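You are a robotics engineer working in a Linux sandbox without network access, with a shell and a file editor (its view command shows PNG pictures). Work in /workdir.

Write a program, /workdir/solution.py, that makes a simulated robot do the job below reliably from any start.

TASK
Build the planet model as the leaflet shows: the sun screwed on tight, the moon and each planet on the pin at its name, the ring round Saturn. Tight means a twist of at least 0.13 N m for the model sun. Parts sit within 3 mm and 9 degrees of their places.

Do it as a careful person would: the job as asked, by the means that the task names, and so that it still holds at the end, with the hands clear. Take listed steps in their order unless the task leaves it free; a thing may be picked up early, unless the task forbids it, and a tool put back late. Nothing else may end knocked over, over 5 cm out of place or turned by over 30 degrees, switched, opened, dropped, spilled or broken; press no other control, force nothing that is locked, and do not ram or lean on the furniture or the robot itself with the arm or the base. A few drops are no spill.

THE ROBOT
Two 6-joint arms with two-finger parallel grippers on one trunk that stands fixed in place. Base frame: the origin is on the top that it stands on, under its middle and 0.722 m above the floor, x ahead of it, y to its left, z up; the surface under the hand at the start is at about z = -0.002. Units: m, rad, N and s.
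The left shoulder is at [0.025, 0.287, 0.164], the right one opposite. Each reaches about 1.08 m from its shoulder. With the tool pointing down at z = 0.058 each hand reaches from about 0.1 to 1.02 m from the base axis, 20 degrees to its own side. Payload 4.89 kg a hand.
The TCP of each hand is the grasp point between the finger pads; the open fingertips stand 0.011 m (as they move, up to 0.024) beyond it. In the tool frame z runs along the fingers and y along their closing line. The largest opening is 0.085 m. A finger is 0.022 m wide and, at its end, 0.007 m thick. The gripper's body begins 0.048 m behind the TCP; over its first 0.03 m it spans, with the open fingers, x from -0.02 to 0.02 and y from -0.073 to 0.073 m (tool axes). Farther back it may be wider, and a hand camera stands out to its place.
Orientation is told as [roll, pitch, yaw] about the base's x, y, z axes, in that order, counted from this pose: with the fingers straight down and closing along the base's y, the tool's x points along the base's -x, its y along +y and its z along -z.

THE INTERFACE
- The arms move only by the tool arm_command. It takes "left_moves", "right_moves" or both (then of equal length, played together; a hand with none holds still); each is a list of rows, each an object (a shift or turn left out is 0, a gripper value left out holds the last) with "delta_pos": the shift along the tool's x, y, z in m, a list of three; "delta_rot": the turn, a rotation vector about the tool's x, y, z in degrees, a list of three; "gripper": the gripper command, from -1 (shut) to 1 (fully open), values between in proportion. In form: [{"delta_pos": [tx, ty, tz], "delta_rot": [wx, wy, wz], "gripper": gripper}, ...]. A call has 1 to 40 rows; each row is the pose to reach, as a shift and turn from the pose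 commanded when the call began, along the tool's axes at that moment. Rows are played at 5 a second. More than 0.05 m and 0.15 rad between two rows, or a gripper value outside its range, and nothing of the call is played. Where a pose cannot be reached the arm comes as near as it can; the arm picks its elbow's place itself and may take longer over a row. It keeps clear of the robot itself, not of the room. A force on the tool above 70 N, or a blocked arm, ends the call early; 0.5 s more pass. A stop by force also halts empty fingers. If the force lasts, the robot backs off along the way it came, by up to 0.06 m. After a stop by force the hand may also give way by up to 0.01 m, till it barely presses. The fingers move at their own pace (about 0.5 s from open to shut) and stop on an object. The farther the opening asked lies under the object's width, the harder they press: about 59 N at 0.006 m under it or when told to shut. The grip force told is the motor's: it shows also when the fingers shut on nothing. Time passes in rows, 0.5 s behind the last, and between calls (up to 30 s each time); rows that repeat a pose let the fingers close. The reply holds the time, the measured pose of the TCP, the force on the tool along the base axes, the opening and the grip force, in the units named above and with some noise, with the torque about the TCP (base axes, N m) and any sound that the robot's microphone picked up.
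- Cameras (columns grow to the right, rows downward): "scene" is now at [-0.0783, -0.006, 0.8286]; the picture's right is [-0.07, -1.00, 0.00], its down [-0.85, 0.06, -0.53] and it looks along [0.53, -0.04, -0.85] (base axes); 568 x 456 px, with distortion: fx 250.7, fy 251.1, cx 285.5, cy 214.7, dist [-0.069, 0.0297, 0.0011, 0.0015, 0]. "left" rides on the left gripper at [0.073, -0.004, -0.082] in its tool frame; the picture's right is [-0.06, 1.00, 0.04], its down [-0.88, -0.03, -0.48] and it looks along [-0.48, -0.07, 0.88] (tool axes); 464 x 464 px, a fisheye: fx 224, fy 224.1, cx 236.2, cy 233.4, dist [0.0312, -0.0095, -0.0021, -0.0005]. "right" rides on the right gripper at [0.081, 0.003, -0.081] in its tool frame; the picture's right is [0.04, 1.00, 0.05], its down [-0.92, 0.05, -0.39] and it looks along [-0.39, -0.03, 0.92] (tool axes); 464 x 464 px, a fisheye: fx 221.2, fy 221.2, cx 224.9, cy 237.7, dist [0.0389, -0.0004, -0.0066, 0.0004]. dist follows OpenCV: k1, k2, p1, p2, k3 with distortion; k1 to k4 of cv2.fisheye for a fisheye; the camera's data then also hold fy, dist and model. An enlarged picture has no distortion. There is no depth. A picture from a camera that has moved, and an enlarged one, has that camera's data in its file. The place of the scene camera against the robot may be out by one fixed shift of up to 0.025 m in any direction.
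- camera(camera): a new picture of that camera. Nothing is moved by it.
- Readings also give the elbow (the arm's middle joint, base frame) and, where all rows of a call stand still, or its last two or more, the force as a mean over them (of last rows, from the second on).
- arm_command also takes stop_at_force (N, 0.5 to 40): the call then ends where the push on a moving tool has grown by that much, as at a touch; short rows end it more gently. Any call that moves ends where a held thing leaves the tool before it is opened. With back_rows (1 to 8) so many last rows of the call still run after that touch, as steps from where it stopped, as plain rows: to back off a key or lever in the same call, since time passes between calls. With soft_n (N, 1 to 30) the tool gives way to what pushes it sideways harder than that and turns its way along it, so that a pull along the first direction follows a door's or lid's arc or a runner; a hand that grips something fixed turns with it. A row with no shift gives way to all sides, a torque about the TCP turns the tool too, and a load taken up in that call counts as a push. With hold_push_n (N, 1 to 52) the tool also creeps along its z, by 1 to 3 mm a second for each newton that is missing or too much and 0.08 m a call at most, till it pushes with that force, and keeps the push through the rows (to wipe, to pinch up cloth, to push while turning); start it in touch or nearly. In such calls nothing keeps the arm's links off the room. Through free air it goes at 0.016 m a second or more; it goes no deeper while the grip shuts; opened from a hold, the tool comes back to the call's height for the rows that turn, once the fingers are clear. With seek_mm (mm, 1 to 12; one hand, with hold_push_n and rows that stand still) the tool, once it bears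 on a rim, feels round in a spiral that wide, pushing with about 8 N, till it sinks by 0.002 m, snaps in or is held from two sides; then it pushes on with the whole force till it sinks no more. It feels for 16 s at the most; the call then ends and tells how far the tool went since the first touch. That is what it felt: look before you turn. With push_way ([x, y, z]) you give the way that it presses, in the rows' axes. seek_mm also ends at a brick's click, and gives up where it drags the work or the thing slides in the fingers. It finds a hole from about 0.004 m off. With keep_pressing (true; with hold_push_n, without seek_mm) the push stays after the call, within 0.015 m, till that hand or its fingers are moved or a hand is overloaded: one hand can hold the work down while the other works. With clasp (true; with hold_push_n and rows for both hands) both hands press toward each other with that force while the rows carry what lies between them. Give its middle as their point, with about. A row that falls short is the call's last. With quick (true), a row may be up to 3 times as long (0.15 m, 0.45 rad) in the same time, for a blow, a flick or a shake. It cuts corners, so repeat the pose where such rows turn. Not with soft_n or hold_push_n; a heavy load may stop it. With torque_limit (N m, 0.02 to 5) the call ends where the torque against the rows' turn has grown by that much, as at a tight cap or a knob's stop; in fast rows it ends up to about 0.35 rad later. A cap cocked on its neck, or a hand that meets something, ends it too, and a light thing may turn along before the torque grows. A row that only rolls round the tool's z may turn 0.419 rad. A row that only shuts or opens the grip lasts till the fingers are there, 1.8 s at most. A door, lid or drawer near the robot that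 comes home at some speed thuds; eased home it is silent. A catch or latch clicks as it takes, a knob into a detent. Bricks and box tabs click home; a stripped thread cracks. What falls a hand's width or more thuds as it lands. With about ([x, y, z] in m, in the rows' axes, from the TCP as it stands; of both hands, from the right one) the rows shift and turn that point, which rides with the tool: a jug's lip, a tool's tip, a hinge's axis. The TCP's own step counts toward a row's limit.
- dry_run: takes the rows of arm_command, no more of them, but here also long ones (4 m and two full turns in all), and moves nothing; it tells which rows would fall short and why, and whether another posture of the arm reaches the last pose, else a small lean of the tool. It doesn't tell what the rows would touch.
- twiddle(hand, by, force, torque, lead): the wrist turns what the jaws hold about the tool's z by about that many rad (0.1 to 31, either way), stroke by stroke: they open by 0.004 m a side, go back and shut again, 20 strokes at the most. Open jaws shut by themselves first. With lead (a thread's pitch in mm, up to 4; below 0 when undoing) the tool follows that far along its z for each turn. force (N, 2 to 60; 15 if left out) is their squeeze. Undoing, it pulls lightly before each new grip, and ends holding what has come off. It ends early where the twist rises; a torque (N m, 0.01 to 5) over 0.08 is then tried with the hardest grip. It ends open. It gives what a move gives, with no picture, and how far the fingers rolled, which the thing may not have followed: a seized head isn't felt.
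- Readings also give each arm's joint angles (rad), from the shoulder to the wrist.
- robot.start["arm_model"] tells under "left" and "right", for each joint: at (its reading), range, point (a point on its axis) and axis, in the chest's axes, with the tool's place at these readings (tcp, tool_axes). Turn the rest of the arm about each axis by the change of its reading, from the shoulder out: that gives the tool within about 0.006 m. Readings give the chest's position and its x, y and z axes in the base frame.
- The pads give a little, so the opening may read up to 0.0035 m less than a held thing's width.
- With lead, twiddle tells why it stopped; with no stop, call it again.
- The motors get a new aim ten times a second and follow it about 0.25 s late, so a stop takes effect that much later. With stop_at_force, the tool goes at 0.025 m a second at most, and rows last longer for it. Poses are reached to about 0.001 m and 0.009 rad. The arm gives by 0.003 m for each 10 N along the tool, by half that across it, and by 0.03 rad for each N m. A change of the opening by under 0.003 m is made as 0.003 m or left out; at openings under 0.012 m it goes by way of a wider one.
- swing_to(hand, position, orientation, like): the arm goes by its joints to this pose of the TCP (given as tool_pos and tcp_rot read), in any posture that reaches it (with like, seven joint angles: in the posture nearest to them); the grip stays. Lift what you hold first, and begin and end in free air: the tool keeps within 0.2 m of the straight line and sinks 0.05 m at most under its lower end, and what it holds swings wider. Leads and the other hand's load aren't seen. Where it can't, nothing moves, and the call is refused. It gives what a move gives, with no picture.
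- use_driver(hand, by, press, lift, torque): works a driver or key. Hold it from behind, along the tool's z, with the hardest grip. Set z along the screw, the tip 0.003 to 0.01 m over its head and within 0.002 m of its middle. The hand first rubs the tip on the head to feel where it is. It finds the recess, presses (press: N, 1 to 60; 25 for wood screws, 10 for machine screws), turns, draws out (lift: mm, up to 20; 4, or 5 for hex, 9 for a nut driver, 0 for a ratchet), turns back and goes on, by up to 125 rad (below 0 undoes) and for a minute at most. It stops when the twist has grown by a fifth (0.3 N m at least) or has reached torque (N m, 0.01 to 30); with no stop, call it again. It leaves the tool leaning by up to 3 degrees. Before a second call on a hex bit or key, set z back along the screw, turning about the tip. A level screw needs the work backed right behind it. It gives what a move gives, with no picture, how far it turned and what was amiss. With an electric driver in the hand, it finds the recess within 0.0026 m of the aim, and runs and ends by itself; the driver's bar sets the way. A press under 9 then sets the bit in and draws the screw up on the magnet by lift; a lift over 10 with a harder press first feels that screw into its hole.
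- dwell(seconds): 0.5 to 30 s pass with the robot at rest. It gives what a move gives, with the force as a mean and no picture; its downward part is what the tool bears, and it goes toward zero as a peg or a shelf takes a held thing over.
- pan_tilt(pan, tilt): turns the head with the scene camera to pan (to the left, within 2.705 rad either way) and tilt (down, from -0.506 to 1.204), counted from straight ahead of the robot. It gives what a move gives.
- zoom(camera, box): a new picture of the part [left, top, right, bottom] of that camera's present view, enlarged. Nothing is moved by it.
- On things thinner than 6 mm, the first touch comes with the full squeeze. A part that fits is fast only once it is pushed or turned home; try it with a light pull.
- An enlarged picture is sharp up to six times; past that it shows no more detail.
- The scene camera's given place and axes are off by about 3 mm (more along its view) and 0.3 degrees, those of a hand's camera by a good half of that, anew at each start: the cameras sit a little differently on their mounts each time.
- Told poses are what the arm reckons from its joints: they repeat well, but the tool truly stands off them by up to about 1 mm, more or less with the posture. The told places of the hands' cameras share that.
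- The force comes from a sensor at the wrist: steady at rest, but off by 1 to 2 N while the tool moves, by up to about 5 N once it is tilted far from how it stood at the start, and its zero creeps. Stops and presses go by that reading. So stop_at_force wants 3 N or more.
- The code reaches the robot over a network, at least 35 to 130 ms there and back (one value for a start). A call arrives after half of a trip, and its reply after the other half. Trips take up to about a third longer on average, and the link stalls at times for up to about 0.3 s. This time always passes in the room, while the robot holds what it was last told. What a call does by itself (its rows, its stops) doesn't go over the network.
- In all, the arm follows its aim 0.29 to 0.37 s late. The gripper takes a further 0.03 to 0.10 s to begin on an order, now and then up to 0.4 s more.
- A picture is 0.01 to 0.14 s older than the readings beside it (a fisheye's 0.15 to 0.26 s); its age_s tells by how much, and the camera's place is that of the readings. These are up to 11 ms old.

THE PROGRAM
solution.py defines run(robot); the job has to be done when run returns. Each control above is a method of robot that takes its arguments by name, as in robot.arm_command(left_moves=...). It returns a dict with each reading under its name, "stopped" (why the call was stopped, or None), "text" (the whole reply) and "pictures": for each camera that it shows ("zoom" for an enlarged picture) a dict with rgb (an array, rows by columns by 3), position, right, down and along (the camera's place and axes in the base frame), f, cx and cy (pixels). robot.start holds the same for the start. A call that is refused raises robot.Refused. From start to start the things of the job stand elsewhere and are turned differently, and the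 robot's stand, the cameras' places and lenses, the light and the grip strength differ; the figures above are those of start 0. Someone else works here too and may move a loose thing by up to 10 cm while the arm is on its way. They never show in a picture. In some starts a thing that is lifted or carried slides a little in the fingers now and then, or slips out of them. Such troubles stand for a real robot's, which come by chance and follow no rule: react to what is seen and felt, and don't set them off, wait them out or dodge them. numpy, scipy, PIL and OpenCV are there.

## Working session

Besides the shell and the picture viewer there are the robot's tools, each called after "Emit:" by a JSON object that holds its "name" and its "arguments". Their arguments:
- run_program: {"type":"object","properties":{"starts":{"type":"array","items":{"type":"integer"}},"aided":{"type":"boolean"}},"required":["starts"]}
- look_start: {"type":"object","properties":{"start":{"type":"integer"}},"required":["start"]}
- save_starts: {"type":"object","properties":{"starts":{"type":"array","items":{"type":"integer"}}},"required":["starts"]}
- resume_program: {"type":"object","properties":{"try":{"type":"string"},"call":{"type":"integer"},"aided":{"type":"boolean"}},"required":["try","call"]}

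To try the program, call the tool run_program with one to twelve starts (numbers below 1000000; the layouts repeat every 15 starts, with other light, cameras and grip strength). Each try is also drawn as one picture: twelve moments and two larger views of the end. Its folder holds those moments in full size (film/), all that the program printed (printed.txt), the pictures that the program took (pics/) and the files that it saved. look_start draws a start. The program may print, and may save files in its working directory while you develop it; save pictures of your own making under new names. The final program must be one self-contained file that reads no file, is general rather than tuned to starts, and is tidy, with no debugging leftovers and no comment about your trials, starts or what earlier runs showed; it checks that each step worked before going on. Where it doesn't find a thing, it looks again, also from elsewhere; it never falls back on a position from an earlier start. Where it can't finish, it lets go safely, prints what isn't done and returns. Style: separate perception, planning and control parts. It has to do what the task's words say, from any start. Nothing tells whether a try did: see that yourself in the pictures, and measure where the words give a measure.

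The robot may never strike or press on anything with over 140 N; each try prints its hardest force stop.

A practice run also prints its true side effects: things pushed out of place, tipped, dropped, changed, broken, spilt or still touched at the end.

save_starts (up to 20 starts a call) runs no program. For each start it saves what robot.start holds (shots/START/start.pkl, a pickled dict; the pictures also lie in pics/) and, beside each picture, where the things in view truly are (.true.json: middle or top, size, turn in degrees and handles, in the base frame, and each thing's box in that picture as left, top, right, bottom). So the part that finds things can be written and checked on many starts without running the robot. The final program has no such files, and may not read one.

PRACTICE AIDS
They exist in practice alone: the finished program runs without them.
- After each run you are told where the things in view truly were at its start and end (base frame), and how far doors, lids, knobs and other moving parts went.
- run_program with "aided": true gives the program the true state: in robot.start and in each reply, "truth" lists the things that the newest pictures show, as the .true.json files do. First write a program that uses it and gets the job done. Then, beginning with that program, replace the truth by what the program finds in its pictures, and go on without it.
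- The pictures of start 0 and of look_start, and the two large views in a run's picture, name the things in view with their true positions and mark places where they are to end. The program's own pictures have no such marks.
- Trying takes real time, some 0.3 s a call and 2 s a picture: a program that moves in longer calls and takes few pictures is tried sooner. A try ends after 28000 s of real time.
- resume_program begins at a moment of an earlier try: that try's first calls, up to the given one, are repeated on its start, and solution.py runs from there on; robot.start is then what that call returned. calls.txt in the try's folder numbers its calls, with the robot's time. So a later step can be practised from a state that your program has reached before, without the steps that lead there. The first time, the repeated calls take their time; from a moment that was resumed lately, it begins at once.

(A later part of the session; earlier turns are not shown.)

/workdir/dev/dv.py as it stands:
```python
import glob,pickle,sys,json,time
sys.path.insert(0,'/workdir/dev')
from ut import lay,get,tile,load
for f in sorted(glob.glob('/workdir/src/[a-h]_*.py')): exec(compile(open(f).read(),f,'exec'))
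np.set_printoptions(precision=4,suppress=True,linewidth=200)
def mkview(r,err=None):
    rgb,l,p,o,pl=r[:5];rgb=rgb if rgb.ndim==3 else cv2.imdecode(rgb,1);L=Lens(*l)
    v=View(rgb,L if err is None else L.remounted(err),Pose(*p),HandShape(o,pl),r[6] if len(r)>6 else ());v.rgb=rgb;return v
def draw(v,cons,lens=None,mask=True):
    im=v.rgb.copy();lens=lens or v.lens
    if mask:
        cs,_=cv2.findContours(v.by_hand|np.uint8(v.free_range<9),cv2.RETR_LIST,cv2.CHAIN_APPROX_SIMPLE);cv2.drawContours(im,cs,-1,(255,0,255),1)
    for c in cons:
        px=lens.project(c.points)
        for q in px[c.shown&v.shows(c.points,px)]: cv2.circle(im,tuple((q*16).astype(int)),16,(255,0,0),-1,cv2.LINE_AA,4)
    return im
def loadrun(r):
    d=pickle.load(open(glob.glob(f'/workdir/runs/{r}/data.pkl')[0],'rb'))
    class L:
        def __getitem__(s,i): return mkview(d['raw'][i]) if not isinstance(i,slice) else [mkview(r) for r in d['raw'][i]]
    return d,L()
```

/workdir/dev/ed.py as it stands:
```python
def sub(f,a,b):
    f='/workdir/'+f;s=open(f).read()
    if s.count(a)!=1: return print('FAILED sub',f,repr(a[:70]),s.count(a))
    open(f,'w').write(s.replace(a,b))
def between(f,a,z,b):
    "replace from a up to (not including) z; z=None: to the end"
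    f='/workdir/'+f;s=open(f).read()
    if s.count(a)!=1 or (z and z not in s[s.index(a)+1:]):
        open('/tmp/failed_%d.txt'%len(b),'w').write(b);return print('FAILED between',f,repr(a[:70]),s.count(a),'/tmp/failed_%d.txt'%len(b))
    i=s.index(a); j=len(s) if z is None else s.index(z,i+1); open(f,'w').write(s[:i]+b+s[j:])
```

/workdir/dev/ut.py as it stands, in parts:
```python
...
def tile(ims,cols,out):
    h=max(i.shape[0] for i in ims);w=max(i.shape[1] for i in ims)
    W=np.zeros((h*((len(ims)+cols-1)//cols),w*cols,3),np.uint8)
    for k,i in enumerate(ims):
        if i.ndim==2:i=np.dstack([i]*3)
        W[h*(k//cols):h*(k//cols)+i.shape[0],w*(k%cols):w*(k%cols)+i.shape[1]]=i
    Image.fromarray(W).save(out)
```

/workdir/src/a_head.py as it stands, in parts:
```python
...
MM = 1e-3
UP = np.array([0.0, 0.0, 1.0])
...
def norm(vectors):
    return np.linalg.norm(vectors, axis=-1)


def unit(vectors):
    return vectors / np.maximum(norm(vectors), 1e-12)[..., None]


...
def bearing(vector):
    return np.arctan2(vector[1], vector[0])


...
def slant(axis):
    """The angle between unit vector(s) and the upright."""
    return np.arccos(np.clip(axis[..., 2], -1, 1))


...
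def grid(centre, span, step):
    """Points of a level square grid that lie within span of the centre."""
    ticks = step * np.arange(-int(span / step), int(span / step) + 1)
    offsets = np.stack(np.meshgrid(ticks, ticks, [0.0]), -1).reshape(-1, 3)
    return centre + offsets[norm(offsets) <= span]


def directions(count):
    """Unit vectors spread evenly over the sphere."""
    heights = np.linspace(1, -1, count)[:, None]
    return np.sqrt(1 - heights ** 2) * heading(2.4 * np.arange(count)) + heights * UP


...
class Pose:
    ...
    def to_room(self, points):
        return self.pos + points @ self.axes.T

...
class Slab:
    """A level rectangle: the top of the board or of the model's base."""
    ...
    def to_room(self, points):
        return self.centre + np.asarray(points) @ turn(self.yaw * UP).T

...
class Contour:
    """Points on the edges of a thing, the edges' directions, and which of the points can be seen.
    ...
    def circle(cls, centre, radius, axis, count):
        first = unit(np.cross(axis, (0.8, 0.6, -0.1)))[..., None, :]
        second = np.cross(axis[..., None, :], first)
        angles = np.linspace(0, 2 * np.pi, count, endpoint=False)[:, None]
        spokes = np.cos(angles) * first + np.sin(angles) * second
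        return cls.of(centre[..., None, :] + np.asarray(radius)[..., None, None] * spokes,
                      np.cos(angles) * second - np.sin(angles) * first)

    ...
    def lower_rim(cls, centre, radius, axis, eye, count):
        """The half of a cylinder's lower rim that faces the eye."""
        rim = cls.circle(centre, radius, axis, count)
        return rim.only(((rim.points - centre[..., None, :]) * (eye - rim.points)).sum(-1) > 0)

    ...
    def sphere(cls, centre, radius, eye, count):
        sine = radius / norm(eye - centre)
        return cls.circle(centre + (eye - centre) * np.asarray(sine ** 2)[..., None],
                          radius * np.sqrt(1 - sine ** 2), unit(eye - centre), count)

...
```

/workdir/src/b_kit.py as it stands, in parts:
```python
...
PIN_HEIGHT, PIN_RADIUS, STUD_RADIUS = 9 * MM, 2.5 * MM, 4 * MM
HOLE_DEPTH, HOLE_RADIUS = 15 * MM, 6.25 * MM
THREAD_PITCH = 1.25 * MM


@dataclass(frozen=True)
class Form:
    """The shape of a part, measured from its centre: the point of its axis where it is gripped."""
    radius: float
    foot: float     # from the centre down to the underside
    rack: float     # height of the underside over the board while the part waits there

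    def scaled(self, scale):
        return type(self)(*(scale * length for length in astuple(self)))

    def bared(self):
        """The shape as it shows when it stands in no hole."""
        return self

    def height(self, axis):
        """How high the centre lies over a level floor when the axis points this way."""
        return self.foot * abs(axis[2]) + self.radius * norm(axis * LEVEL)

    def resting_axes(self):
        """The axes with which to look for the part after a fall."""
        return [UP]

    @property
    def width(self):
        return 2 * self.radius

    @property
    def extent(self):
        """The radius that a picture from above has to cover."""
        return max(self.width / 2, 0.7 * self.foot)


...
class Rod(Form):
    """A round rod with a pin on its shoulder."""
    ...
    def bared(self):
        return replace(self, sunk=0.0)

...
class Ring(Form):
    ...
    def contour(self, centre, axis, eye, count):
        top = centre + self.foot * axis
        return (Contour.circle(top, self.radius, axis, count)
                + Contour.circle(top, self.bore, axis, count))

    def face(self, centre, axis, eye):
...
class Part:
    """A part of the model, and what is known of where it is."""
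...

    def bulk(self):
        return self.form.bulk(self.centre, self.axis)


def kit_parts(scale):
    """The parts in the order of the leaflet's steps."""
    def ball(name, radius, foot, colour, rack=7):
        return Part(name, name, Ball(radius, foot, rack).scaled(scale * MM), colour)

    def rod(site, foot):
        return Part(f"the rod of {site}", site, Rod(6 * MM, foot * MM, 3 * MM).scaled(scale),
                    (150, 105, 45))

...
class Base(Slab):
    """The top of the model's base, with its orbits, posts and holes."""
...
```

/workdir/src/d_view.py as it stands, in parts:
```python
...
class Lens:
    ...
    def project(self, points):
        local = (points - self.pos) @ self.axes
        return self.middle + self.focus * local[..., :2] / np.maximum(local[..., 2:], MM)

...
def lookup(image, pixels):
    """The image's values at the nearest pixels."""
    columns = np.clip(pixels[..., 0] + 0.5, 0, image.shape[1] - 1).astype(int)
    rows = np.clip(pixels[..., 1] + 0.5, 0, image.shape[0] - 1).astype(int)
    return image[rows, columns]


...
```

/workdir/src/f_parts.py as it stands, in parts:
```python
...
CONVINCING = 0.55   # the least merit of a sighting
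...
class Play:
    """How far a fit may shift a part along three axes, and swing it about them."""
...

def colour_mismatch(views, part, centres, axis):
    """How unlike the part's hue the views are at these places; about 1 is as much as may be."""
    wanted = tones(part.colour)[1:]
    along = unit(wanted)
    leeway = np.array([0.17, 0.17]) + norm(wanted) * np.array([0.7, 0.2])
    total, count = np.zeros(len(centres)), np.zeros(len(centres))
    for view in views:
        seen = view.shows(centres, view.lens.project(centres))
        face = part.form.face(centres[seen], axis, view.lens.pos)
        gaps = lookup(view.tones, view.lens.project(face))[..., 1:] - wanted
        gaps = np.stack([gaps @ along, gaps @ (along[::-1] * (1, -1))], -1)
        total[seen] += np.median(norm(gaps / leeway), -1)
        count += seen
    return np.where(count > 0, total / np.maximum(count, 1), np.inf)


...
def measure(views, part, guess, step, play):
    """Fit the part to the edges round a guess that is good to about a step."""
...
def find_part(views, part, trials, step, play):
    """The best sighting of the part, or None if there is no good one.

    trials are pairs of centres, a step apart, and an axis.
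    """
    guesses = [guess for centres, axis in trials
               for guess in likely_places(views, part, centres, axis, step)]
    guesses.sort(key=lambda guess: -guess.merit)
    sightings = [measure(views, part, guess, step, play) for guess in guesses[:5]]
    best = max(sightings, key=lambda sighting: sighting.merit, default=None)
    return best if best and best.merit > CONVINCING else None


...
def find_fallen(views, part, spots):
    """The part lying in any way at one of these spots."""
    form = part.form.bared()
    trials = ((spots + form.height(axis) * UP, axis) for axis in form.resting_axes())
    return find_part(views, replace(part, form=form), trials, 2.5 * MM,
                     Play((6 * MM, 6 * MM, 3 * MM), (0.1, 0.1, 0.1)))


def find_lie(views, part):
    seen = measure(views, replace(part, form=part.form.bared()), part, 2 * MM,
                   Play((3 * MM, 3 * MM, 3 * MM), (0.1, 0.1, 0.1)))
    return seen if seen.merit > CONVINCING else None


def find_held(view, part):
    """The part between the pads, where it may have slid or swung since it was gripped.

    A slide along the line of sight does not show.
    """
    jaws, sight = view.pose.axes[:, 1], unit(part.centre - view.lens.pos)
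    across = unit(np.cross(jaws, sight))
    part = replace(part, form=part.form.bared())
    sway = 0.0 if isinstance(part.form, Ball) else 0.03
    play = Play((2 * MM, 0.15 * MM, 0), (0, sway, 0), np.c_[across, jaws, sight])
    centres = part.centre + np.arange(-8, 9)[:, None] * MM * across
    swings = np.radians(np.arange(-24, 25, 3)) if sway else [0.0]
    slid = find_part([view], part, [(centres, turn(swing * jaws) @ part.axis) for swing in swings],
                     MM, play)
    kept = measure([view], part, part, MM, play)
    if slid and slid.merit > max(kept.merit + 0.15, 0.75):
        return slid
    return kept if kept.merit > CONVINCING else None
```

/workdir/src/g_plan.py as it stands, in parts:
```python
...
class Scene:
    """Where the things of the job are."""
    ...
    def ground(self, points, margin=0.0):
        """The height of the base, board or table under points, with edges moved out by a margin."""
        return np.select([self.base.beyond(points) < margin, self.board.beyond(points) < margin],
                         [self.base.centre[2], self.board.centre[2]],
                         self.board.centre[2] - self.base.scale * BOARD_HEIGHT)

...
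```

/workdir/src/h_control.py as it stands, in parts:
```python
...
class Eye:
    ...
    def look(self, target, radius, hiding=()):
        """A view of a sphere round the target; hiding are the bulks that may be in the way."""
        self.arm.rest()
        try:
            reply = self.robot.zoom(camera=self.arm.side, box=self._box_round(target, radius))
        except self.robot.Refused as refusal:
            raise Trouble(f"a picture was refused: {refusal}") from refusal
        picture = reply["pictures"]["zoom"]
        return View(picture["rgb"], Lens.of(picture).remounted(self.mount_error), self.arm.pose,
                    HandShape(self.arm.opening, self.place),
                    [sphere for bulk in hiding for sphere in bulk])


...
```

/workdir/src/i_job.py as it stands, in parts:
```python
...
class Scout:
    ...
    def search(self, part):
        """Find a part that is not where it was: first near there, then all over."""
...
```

View /workdir/pics/a.png

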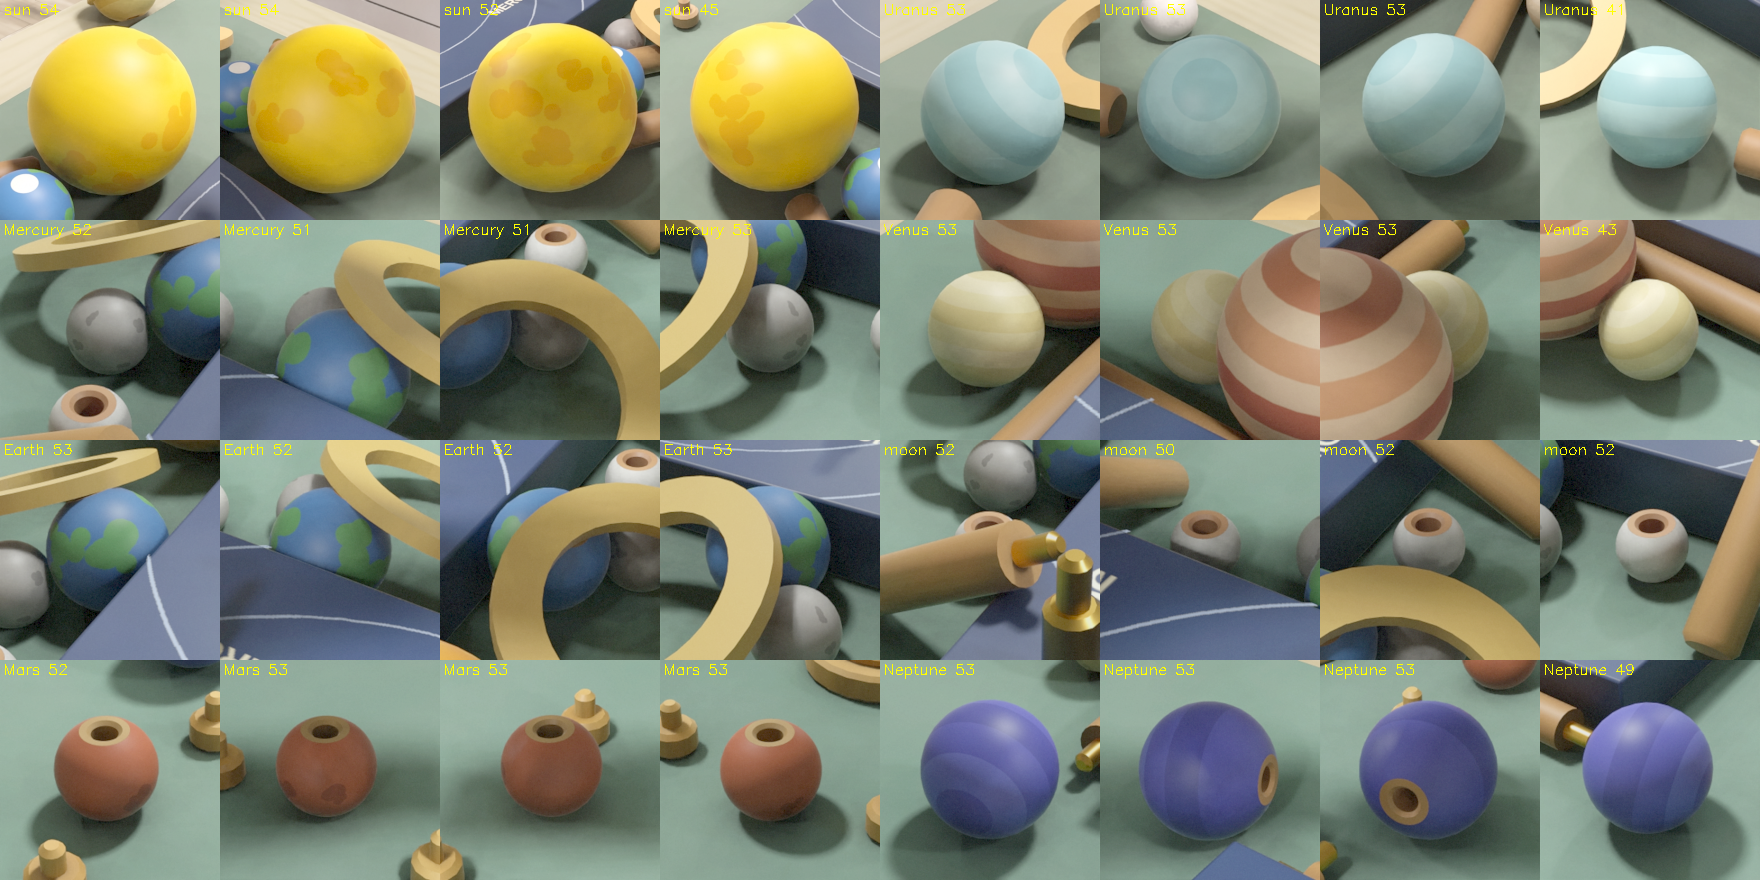

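```bash
cd /workdir && cat dev/hue.py | head -30; cat > /tmp/e.py <<'E'
exec(open('/workdir/dev/ed.py').read())
sub('src/b_kit.py','''@dataclass(frozen=True)
class FlangedBall(Ball):''','''@dataclass(frozen=True)
class Underside(Form):
    """Of a ball, only the bare wooden flat with the mouth of its hole."""
    mouth: float

    def contour(self, centre, axis, eye, count):
        middle, flat = centre - self.foot * axis, np.sqrt(self.radius ** 2 - self.foot ** 2)
        return (Contour.circle(middle, flat, axis, count)
                + Contour.circle(middle, self.mouth, axis, count))

    def face(self, centre, axis, eye):
        outer, inner = np.split(self.contour(centre, axis, eye, 9).points, 2, -2)
        return (outer + inner) / 2


@dataclass(frozen=True)
class FlangedBall(Ball):''')
sub('src/b_kit.py','''        return (Contour.circle(top, self.radius, axis, count)
                + Contour.circle(top, self.bore, axis, count))''','''        return (Contour.circle(top, self.radius, axis, count)
                + Contour.circle(top, self.bore, axis, count // 2)
                + Contour.lower_rim(centre - self.foot * axis, self.radius, axis, eye, count))''')
sub('src/b_kit.py','THREAD_PITCH = 1.25 * MM\n','THREAD_PITCH = 1.25 * MM\nWOOD = (150, 105, 45)\n')
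sub('src/b_kit.py','''        return Part(f"the rod of {site}", site, Rod(6 * MM, foot * MM, 3 * MM).scaled(scale),
                    (150, 105, 45))''','''        return Part(f"the rod of {site}", site, Rod(6 * MM, foot * MM, 3 * MM).scaled(scale), WOOD)''')
between('src/f_parts.py','def find_lie(','def find_held(','''def find_underside(view, ball):
    """The ball's axis from its flat, or None if that does not face the camera."""
    form, step = ball.form, 1.2 * MM
    mouth = (STUD_RADIUS if ball.screwed else PIN_RADIUS) + MM
    flat = replace(ball, form=Underside(form.radius, form.foot, 0, mouth), colour=WOOD)
    axes = directions(int(4 * np.pi * (form.foot / step) ** 2))
    facing = axes[axes @ unit(ball.centre - view.lens.pos) > 0.25]
    return find_part([view], flat, [(ball.centre[None], axis) for axis in facing], step,
                     Play((0.2 * MM,) * 3, (0.1,) * 3))


def find_lie(views, part):
    seen = measure(views, replace(part, form=part.form.bared()), part, 2 * MM,
                   Play((3 * MM, 3 * MM, 3 * MM), (0.1, 0.1, 0.1)))
    return seen if seen.merit > CONVINCING else None


''')
sub('src/h_control.py','''                    [sphere for bulk in hiding for sphere in bulk])''','''                    [sphere for bulk in hiding for sphere in bulk
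                     if norm(sphere[:3] - target) > sphere[3]])''')
E
python3 /tmp/e.py; cat > dev/t2.py <<'E'
exec(open('/workdir/dev/dv.py').read())
import re
ims=[]
for run in ('018_start44','018_start49'):
  d,V=loadrun(run); base=Base(*d['base']); parts={p.name:p for p in kit_parts(base.scale)}; log=open(f'/workdir/runs/{run}/log.txt').read()
  for m in re.finditer(r'EXAM (.*) (\[.*\]) (\[.*\])',log):
    p=parts[m[1]]
    if type(p.form) is not Ball: continue
    tilt=re.search(f'LIES {m[1]} .* (\\d+)\n',log)[1]
    p.centre=np.array(eval(m[2])); vs=[V[i] for i in eval(m[3])]; t=time.time()
    s=find_lie(vs,p)
    if not s: print(p.name,tilt,'NOT FOUND'); continue
    p.centre=s.centre
    us=[find_underside(v,p) for v in vs]
    print(p.name,tilt,'merit %.2f'%s.merit,'h %.2f'%((s.centre[2]-d['board'][0][2]-p.form.foot)/(p.form.radius-p.form.foot)),[u and (round(np.degrees(slant(u.axis))),round(np.degrees(bearing(u.axis))),float(round(u.merit,2))) for u in us],'%.1fs'%(time.time()-t))
    for v,u in zip(vs,us):
        if u: ims.append(cv2.resize(draw(v,[Underside(p.form.radius,p.form.foot,0,3.5*MM).contour(u.centre,u.axis,v.lens.pos,24)],mask=False),(230,230),interpolation=cv2.INTER_AREA))
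tile(ims,8,'/workdir/pics/a.png')
E
python3 dev/t2.py
```

```text
exec(open('/workdir/dev/dv.py').read())
import re,collections
H=collections.defaultdict(list)
for r in sorted(sum([glob.glob(f'/workdir/runs/{a}*') for a in sys.argv[1:]],[])):
    r=r.split('/')[-1];d,vs=loadrun(r);b=Base(*d['base']);P={p.name:p for p in kit_parts(b.scale)}
    for m in re.finditer(r'find_part \((v[v\d,]+)\) (.*?) \.\. [^\n]*?Seen\((\[.*?\]),(\[.*?\])',open(f'runs/{r}/log.txt').read()):
        p=P[m[2]];c=np.array(eval(m[3]))*MM
        for i in m[1].split(','):
            L=Lens(*d['raw'][int(i[1:])][1]);q=L.project(c)
            if q.min()<10 or q.max()>450:continue
            v=vs[int(i[1:])];H['rod' if 'rod' in p.name else p.name].append(np.median(lookup(v.tones,v.lens.project(p.form.face(c,UP,v.lens.pos)))[:,1:],0))
P['rod']=P['the rod of Saturn']
for n,h in H.items():
    h=np.array(h);a=np.degrees(np.arctan2(h[:,1],h[:,0]));a0=np.degrees(bearing(np.median(h,0)));a=(a-a0+180)%360-180+a0
    print(f'{n:9}',len(h),'nominal',tones(P[n].colour)[1:].round(2),'median',np.median(h,0).round(2),'sat',np.percentile(norm(h),[0,10,50,90,100]).round(2),'angle',np.percentile(a,[0,10,50,90,100]).round())
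sun 34 merit 0.97 h 0.60 [(53, -1, 0.81), (50, 97, 0.58), (53, 178, 0.62), (79, -49, 0.57)] 5.0s
Mercury 67 merit 0.64 h 0.79 [None, (66, 111, 0.68), None, None] 1.0s
Venus 180 merit 0.96 h 0.69 [None, (58, 109, 0.72), (177, 6, 0.76), (177, 89, 0.71)] 1.8s
Earth 0 merit 0.94 h 0.31 [None, None, None, None] 1.2s
moon 98 merit 0.94 h 0.69 [(96, -35, 0.95), None, (85, -149, 0.56), (96, -33, 0.82)] 0.7s
Jupiter 0 merit 0.96 h 0.42 [(58, -2, 0.62), (59, 120, 0.59), (50, 161, 0.67), (60, -84, 0.56)] 4.9s
Uranus 40 merit 0.98 h 0.48 [None, None, None, None] 2.9s
Neptune 0 merit 0.98 h 0.42 [None, None, None, None] 2.4s
sun 0 merit 0.97 h 0.41 [(55, 8, 0.9), (53, 43, 0.92), (57, 152, 0.83), (57, -71, 0.85)] 7.3s
Mercury 0 merit 0.76 h 0.15 [None, None, None, None] 1.2s
Venus 24 merit 0.97 h 0.92 [(58, 6, 0.7), (55, 73, 0.87), None, (106, 163, 0.83)] 1.9s
Earth 147 merit 0.57 h 0.87 [(146, -166, 0.96), None, None, None] 1.4s
moon 180 merit 0.91 h 0.79 [(158, -160, 0.71), (177, -119, 0.96), (178, -1, 0.95), (178, 81, 0.94)] 0.9s
Mars 180 merit 0.98 h 0.76 [(177, 173, 0.84), (176, -80, 0.82), (177, -33, 0.86), (176, 88, 0.84)] 1.6s
Jupiter 0 merit 0.95 h 0.43 [(58, -24, 0.86), (59, 51, 0.73), (44, 169, 0.86), (67, -92, 0.7)] 4.9s
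Uranus 152 merit 0.95 h 0.83 [None, None, (155, 53, 0.65), (148, 68, 0.83)] 2.2s
Neptune 97 merit 0.96 h 1.10 [None, (100, 157, 0.73), (102, 145, 0.66), None] 2.0s
```

```bash
cd /workdir && cat > /tmp/e.py <<'E'
exec(open('/workdir/dev/ed.py').read())
between('src/f_parts.py','def find_underside(','def find_lie(','''def find_underside(view, ball):
    """The ball's axis from the dark hole in its flat, or None if that does not face the camera."""
    def darkness(axes):
        points = (form.face(ball.centre, axes, view.lens.pos), ball.centre - form.foot * axes)
        wood, hole = (lookup(view.tones, view.lens.project(spots))[..., 0] for spots in points)
        return np.percentile(wood, 25, axis=-1) - hole

    form = Underside(ball.form.radius, ball.form.foot, 0,
                     (STUD_RADIUS if ball.screwed else PIN_RADIUS) + MM)
    axes = directions(int(4 * np.pi * (form.foot / MM) ** 2))
    axes = axes[(axes @ unit(ball.centre - view.lens.pos) > 0.25) & (darkness(axes) > 0.06)]
    seen = find_part([view], replace(ball, form=form, colour=WOOD),
                     [(ball.centre[None], axis) for axis in axes], MM,
                     Play((0.2 * MM,) * 3, (0.1,) * 3))
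    return seen and replace(seen, centre=darkness(seen.axis))


''')
E
python3 /tmp/e.py; sed -i 's/float(round(u.merit,2)))/float(round(u.merit,2)),round(float(u.centre),2))/; s/contour(u.centre,/contour(p.centre,/' dev/t2.py; python3 dev/t2.py
```

```text
sun 34 merit 0.97 h 0.60 [None, None, None, None] 0.3s
Mercury 67 merit 0.64 h 0.79 [(76, 1, 0.57, -0.05), (66, 111, 0.7, 0.11), None, None] 0.4s
Venus 180 merit 0.96 h 0.69 [None, (176, -99, 0.63, 0.43), (177, 5, 0.76, 0.65), (177, 91, 0.7, 1.11)] 0.5s
Earth 0 merit 0.94 h 0.31 [None, None, None, None] 0.1s
moon 98 merit 0.94 h 0.69 [(96, -35, 0.95, 0.63), None, None, (98, -38, 0.68, 0.59)] 0.2s
Jupiter 0 merit 0.96 h 0.42 [None, None, None, None] 1.7s
Uranus 40 merit 0.98 h 0.48 [None, None, None, None] 0.1s
Neptune 0 merit 0.98 h 0.42 [None, None, None, None] 0.1s
sun 0 merit 0.97 h 0.41 [None, (53, 61, 0.81, 0.23), None, (102, -50, 0.64, 0.05)] 0.3s
Mercury 0 merit 0.76 h 0.15 [None, None, None, (141, -168, 0.68, 0.18)] 0.2s
Venus 24 merit 0.97 h 0.92 [None, None, None, None] 0.2s
Earth 147 merit 0.57 h 0.87 [None, None, None, None] 0.3s
moon 180 merit 0.91 h 0.79 [(159, -177, 0.71, 0.92), (177, -119, 0.96, 0.43), (178, -1, 0.95, 0.62), (178, 81, 0.94, 1.14)] 0.6s
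Mars 180 merit 0.98 h 0.76 [(177, 173, 0.84, 1.03), (176, -93, 0.81, 0.57), (177, -16, 0.83, 0.68), (176, 86, 0.84, 1.11)] 0.6s
Jupiter 0 merit 0.95 h 0.43 [(73, -60, 0.77, 0.26), (76, 146, 0.7, 0.02), (85, -147, 0.68, 0.07), (77, -139, 0.59, 0.08)] 2.3s
Uranus 152 merit 0.95 h 0.83 [None, None, (146, 66, 0.65, 0.72), (148, 68, 0.82, 0.92)] 0.6s
Neptune 97 merit 0.96 h 1.10 [None, (90, 151, 0.76, 0.29), (91, 155, 0.66, 0.32), None] 0.3s
```

View /workdir/pics/a.png

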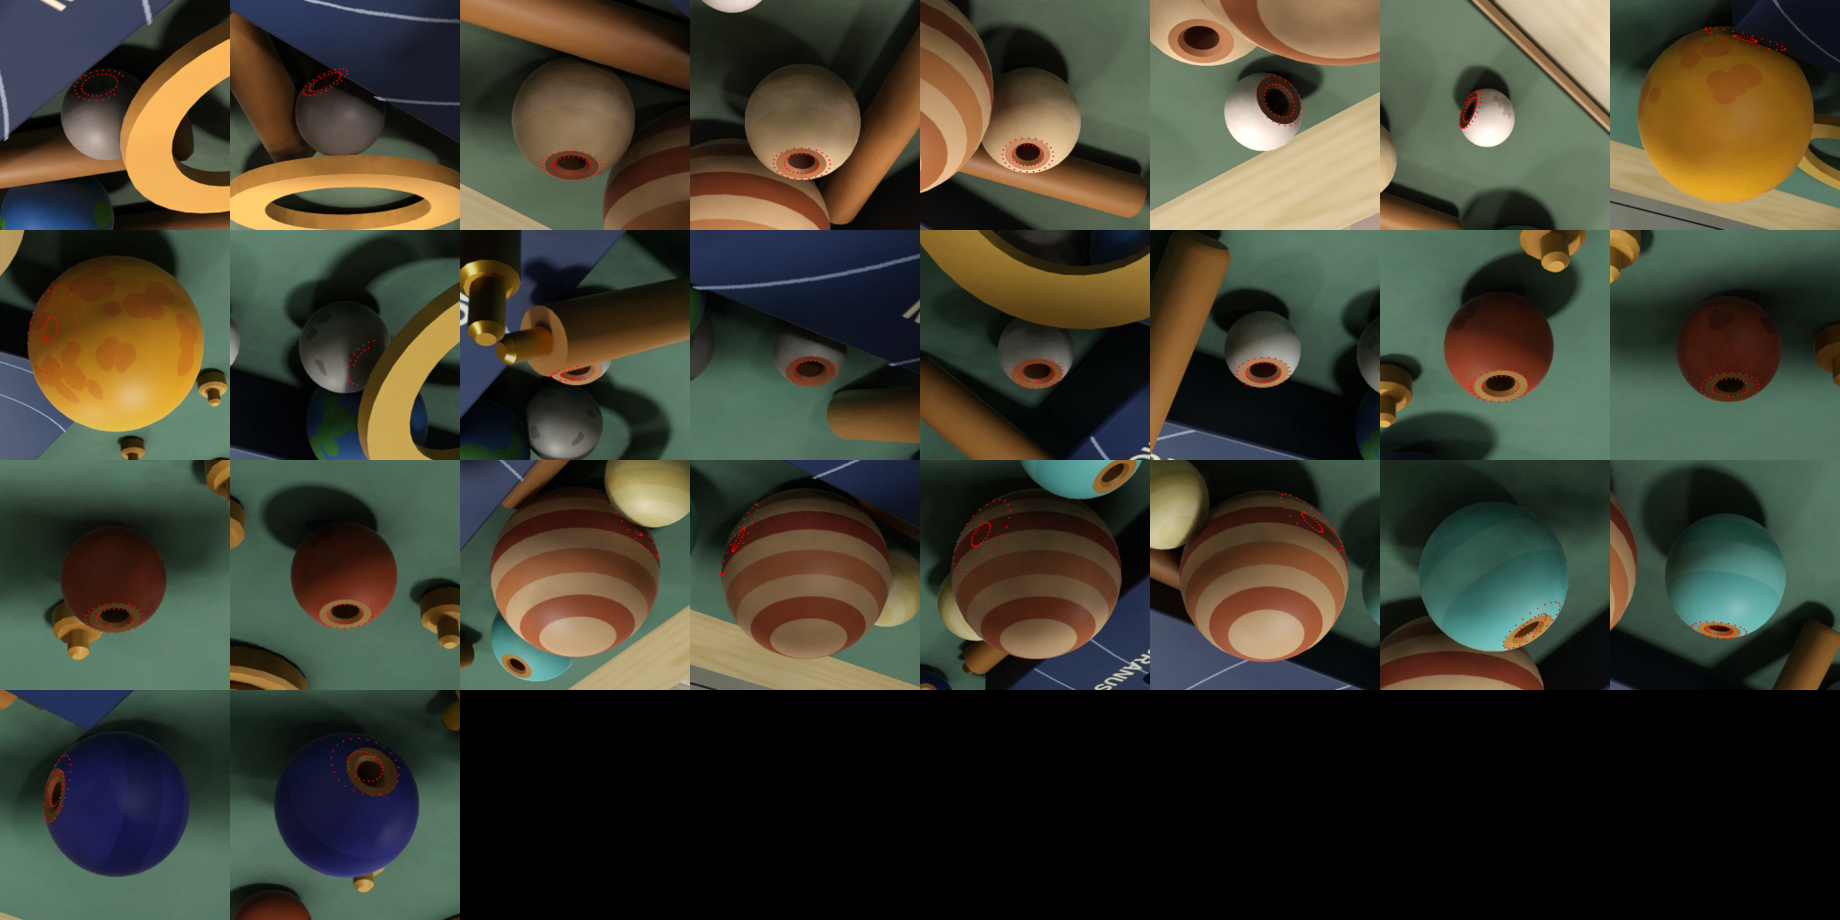

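```bash
cd /workdir && cat > /tmp/e.py <<'E'
exec(open('/workdir/dev/ed.py').read())
between('src/b_kit.py','class Underside(Form):','    def face(self, centre, axis, eye):\n        outer','''class Underside(Form):
    """Of a ball, only the disc of bare wood round the mouth of its hole."""
    mouth: float

    def contour(self, centre, axis, eye, count):
        return (Contour.circle(centre - self.foot * axis, self.radius, axis, count)
                + Contour.circle(centre - self.foot * axis, self.mouth, axis, count))

''')
between('src/f_parts.py','    form = Underside(','    axes = directions','''    disc, mouth = (9 * MM, 5 * MM) if ball.screwed else (5.1 * MM, 3.3 * MM)
    form = Underside(disc, np.sqrt(ball.form.radius ** 2 - disc ** 2), 0, mouth)
''')
sub('src/f_parts.py','darkness(axes) > 0.06','darkness(axes) > 0.15')
E
python3 /tmp/e.py; sed -i 's/Underside(p.form.radius,p.form.foot,0,3.5\*MM)/Underside(5.1*MM,np.sqrt(p.form.radius**2-(5.1*MM)**2),0,3.3*MM)/' dev/t2.py; python3 dev/t2.py
```

```text
sun 34 merit 0.97 h 0.60 [None, None, None, None] 0.2s
Mercury 67 merit 0.64 h 0.79 [None, (72, 121, 0.58, 0.11), None, None] 0.4s
Venus 180 merit 0.96 h 0.69 [None, (180, -154, 0.8, 0.45), (179, 137, 0.93, 0.64), (180, 164, 0.94, 1.12)] 0.5s
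Earth 0 merit 0.94 h 0.31 [None, None, None, None] 0.1s
moon 98 merit 0.94 h 0.69 [(98, -33, 0.93, 0.64), None, None, (98, -33, 0.81, 0.6)] 0.3s
Jupiter 0 merit 0.96 h 0.42 [(144, -143, 0.88, -0.0), (140, -149, 0.95, 0.02), (88, -113, 0.87, 0.04), (89, -164, 0.72, 0.07)] 0.6s
Uranus 40 merit 0.98 h 0.48 [None, None, None, None] 0.1s
Neptune 0 merit 0.98 h 0.42 [None, None, None, None] 0.1s
sun 0 merit 0.97 h 0.41 [None, (61, 37, 0.77, -0.06), None, None] 0.3s
Mercury 0 merit 0.76 h 0.15 [None, None, None, (141, -173, 0.66, 0.18)] 0.2s
Venus 24 merit 0.97 h 0.92 [None, None, None, None] 0.1s
Earth 147 merit 0.57 h 0.87 [(146, -166, 0.96, -0.01), None, None, None] 0.4s
moon 180 merit 0.91 h 0.79 [(162, -171, 0.77, 0.92), (179, -173, 0.96, 0.44), (180, 73, 0.94, 0.62), (179, -71, 0.96, 1.14)] 0.5s
Mars 180 merit 0.98 h 0.76 [(179, -3, 0.93, 1.08), (180, 38, 0.9, 0.59), (179, 153, 0.92, 0.63), (180, -165, 0.93, 1.08)] 0.6s
Jupiter 0 merit 0.95 h 0.43 [(76, -70, 0.81, 0.21), (59, 63, 0.8, 0.14), (55, 129, 0.85, 0.09), (81, -56, 0.79, 0.06)] 0.6s
Uranus 152 merit 0.95 h 0.83 [None, (152, 65, 0.8, 0.69), (153, 68, 0.96, 0.65), (154, 65, 0.96, 0.43)] 0.5s
Neptune 97 merit 0.96 h 1.10 [None, (98, 150, 0.95, 0.59), (98, 151, 0.94, 0.45), None] 0.3s
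```

```bash
cd /workdir && cat > /tmp/e.py <<'E'
exec(open('/workdir/dev/ed.py').read())
between('src/f_parts.py','    axes = axes[(axes @ unit(ball','def find_held(','''    axes = axes[(axes @ unit(ball.centre - view.lens.pos) > 0.25) & (darkness(axes) > 0.25)]
    seen = find_part([view], replace(ball, form=form, colour=WOOD),
                     [(ball.centre[None], axis) for axis in axes], MM,
                     Play((0.2 * MM,) * 3, (0.1,) * 3))
    return seen if seen and darkness(seen.axis) > 0.3 else None


def find_lie(views, part):
    """How the part lies, from close views from all round; None if it is not there.

    A ball whose hole shows in none of the views is taken to stand upright.
    """
    part, play = replace(part, form=part.form.bared()), Play((3 * MM,) * 3, (0.15,) * 3)
    guesses = [part]
    if isinstance(part.form, (Rod, FlangedBall)):
        guesses.append(replace(part, centre=2 * part.middle - part.centre, axis=-part.axis))
    seen = best_of(measure(views, part, measure(views, part, guess, 3 * MM, play), MM, play)
                   for guess in guesses)
    if seen and isinstance(part.form, Ball):
        ball = replace(part, centre=seen.centre)
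        seen = best_of(find_underside(view, ball) for view in views) or seen
    return replace(seen, axis=UP) if seen and slant(seen.axis) < 0.07 else seen


''')
sub('src/f_parts.py','''    sightings = [measure(views, part, guess, step, play) for guess in guesses[:5]]
    best = max(sightings, key=lambda sighting: sighting.merit, default=None)
    return best if best and best.merit > CONVINCING else None
''','''    return best_of(measure(views, part, guess, step, play) for guess in guesses[:5])
''')
sub('src/f_parts.py','''def colour_mismatch(''','''def best_of(sightings):
    """The most convincing of some sightings, or None."""
    good = [seen for seen in sightings if seen and seen.merit > CONVINCING]
    return max(good, key=lambda seen: seen.merit, default=None)


def colour_mismatch(''')
sub('src/f_parts.py','    return kept if kept.merit > CONVINCING else None','    return best_of([kept])')
sub('src/b_kit.py','''    def bulk(self):
        return self.form.bulk''','''    @property
    def middle(self):
        """The middle of the part's body, which for a rod lies under its centre."""
        rise = (self.form.neck - self.form.foot) / 2 if isinstance(self.form, Rod) else 0.0
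        return self.centre + rise * self.axis

    def bulk(self):
        return self.form.bulk''')
E
python3 /tmp/e.py; cat > dev/t3.py <<'E'
exec(open('/workdir/dev/dv.py').read())
import re,resource
ims=[]
for run in ('018_start44','018_start49'):
  d,V=loadrun(run); base=Base(*d['base']); parts={p.name:p for p in kit_parts(base.scale)}; log=open(f'/workdir/runs/{run}/log.txt').read()
  sc=Scene(base,Slab(*d['board']),list(parts.values()))
  lies={m[1]:(np.array(eval(m[2])),m[3]) for m in re.finditer(r'LIES (.*?) (\[.*?\]) .* (\d+)\n',log)}
  for m in re.finditer(r'STATION (\S+) (\[.*\])',log):
    vs=[V[i] for i in eval(m[2])]; st=sc.board.to_room([float(m[1]),-0.11,0]); spots=grid(st,0.18,2.5*MM); spots[:,2]=sc.ground(spots); cons=[[],[],[]]
    for p in parts.values():
        t=time.time(); s=find_fallen(vs,p,spots); c=lies[p.name][0]
        if s: p.centre,p.axis=s.centre,s.axis
        print(f'{p.name:20}','in' if norm(c-st)<0.17 else 'OUT',lies[p.name][1],s and (((p.middle-c)/MM).round(),round(np.degrees(slant(s.axis))),round(float(s.merit),2)),'%.1fs'%(time.time()-t))
        if s:
            for v,cn in zip(vs,cons): cn.append(p.form.bared().contour(s.centre,s.axis,v.lens.pos,24))
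    ims+=[draw(v,cn) for v,cn in zip(vs,cons)]
tile(ims,4,'/workdir/pics/a.png'); print(resource.getrusage(0).ru_maxrss/1e3)
E
python3 dev/t3.py
```

```text
Still running in the background as job /tmp/bash_jobs.1000/e0c28cb0c2c9 (pid 1311).
```

View /workdir/pics/a.png

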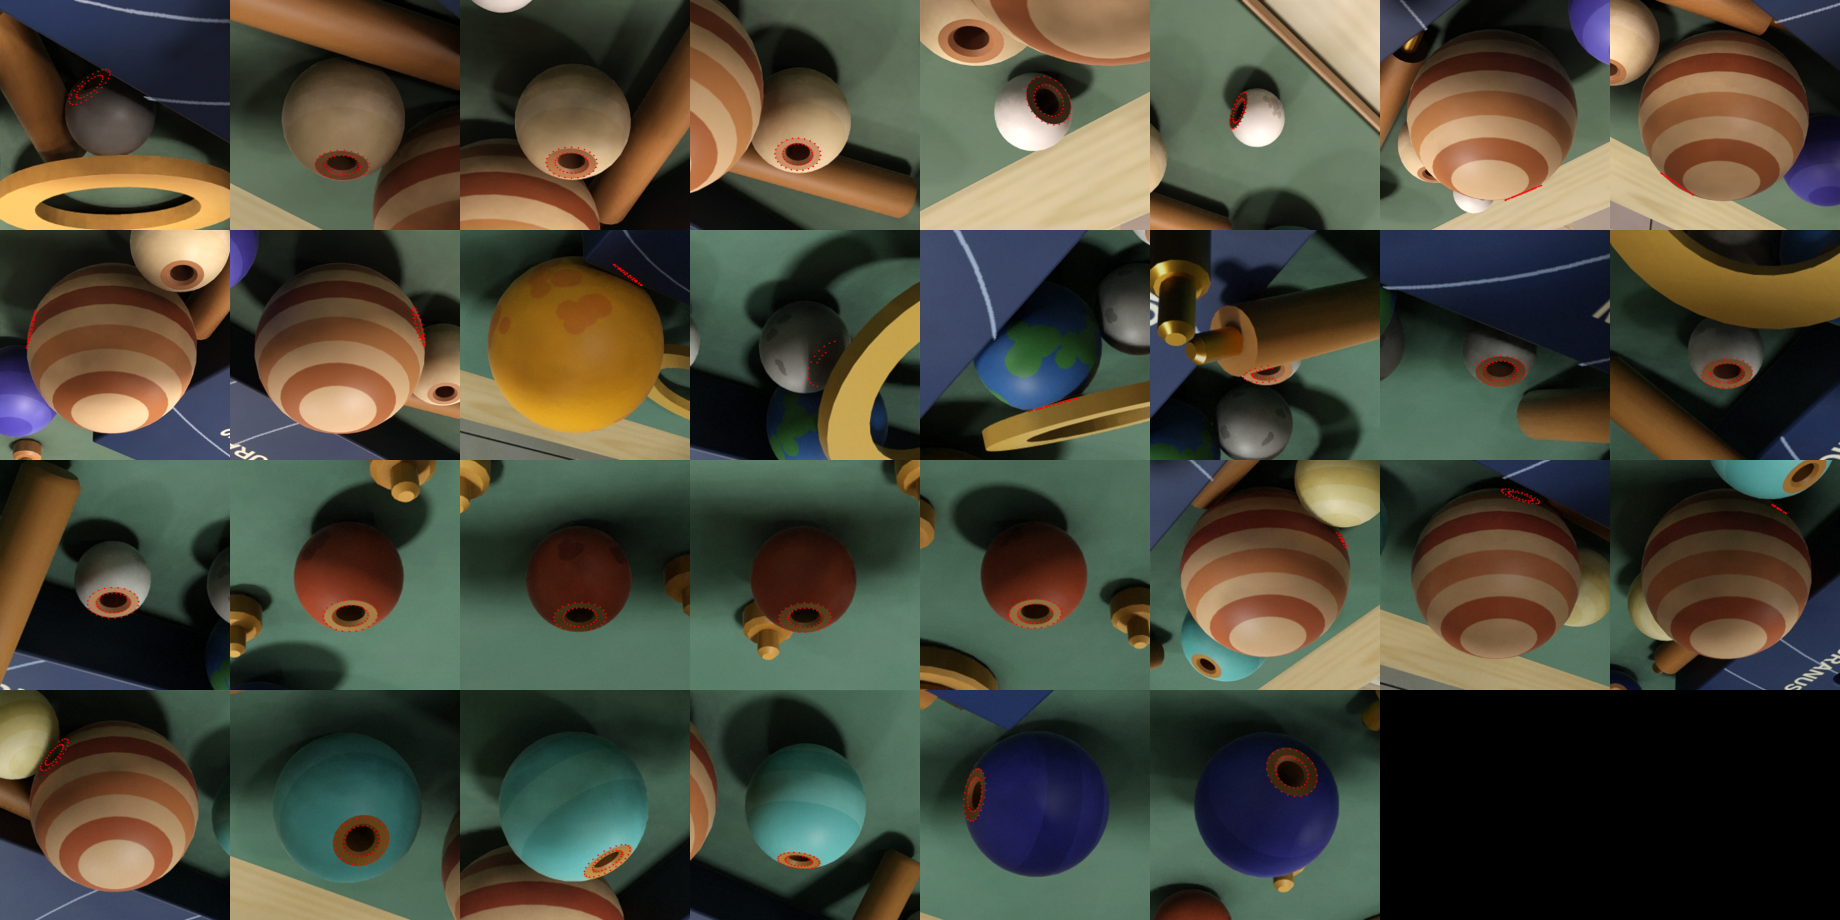

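```bash
sleep 120; cat /tmp/bash_jobs.1000/e0c28cb0c2c9/stdout /tmp/bash_jobs.1000/e0c28cb0c2c9/stderr; cat /tmp/bash_jobs.1000/e0c28cb0c2c9/rc
```

```text
cat: /tmp/bash_jobs.1000/e0c28cb0c2c9/rc: No such file or directory
```

```bash
cat /tmp/bash_jobs.1000/e0c28cb0c2c9/stdout | sed 's/array//; s/  */ /g'
```

```text
sun in 34 (([-1., 0., -1.]), 0, 0.78) 0.7s
Mercury in 67 (([-34., 120., -3.]), 0, 0.68) 0.5s
Venus OUT 180 None 0.6s
Earth in 0 (([-0., -0., -1.]), 0, 0.71) 0.5s
moon OUT 98 (([-1., 0., 1.]), 0, 0.89) 0.6s
Mars OUT 119 None 0.6s
the rod of Jupiter OUT 90 (([-250., 147., 757.]), 3, 0.57) 55.9s
the rod of Saturn OUT 90 (([ 27., -15., 32.]), 3, 0.57) 52.7s
the rod of Uranus in 90 (([38., 13., -0.]), 90, 0.61) 55.3s
the rod of Neptune in 90 (([ 0., -4., -0.]), 90, 0.61) 48.9s
Jupiter OUT 0 None 0.4s
Saturn in 37 (([-1., 0., -1.]), 39, 0.85) 63.7s
Uranus in 40 (([-1., 1., -0.]), 0, 0.87) 0.4s
Neptune OUT 0 None 0.3s
the ring in 18 (([-0., 1., 0.]), 18, 0.83) 0.8s
sun OUT 34 None 0.7s
Mercury OUT 67 (([-36., 123., -4.]), 0, 0.55) 0.5s
Venus in 180 (([-1., 0., 0.]), 0, 0.82) 0.7s
Earth OUT 0 None 0.4s
moon in 98 (([-2., 1., -1.]), 0, 0.82) 0.5s
Mars OUT 119 (([-392., -154., 726.]), 0, 0.55) 0.5s
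the rod of Jupiter OUT 90 (([-274., 161., 726.]), 86, 0.58) 49.3s
the rod of Saturn in 90 (([ 3., -1., 1.]), 86, 0.58) 45.9s
the rod of Uranus OUT 90 None 48.5s
the rod of Neptune OUT 90 None 47.3s
Jupiter in 0 (([-0., 0., -0.]), 0, 0.91) 0.5s
Saturn OUT 37 (([-293., 208., 7.]), 163, 0.74) 66.1s
Uranus in 40 (([-1., 1., -1.]), 0, 0.92) 0.4s
Neptune in 0 (([-1., -0., -0.]), 0, 0.95) 0.3s
the ring in 18 (([-1., 1., -1.]), 17, 0.9) 0.8s
sun in 0 (([-1., -0., -2.]), 0, 0.89) 0.6s
Mercury in 0 None 0.3s
Venus OUT 24 None 0.4s
Earth in 147 None 0.4s
moon in 180 (([-2., 0., -1.]), 0, 0.88) 0.5s
Mars OUT 180 None 0.3s
the rod of Jupiter OUT 90 None 26.1s
the rod of Saturn OUT 90 None 24.9s
the rod of Uranus in 59 (([ 1., 4., -6.]), 102, 0.56) 27.9s
the rod of Neptune OUT 90 (([-232., -110., 732.]), 102, 0.56) 24.4s
Jupiter OUT 0 None 0.3s
Saturn OUT 180 None 51.3s
Uranus in 152 (([-1., 1., -1.]), 0, 0.88) 0.4s
Neptune OUT 97 None 0.3s
the ring in 28 (([-2., -0., -7.]), 12, 0.63) 0.8s
sun OUT 0 None 0.6s
Mercury OUT 0 (([-1., -1., -2.]), 0, 0.8) 0.3s
Venus in 24 (([-0., 0., -1.]), 0, 0.82) 0.3s
Earth OUT 147 None 0.4s
moon in 180 (([-1., -1., -1.]), 0, 0.75) 0.5s
Mars in 180 (([-1., 1., -1.]), 0, 0.89) 0.4s
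the rod of Jupiter in 90 None 24.3s
the rod of Saturn OUT 90 None 26.7s
the rod of Uranus in 59 None 26.7s
the rod of Neptune OUT 90 None 24.7s
Jupiter in 0 (([-1., -0., -2.]), 0, 0.86) 0.4s
Saturn OUT 180 (([-253., 24., 729.]), 25, 0.72) 50.2s
Uranus in 152 (([-0., -0., -2.]), 0, 0.86) 0.6s
Neptune in 97 (([-1., 0., -2.]), 0, 0.91) 0.4s
the ring OUT 28 None 1.0s
223.336
```

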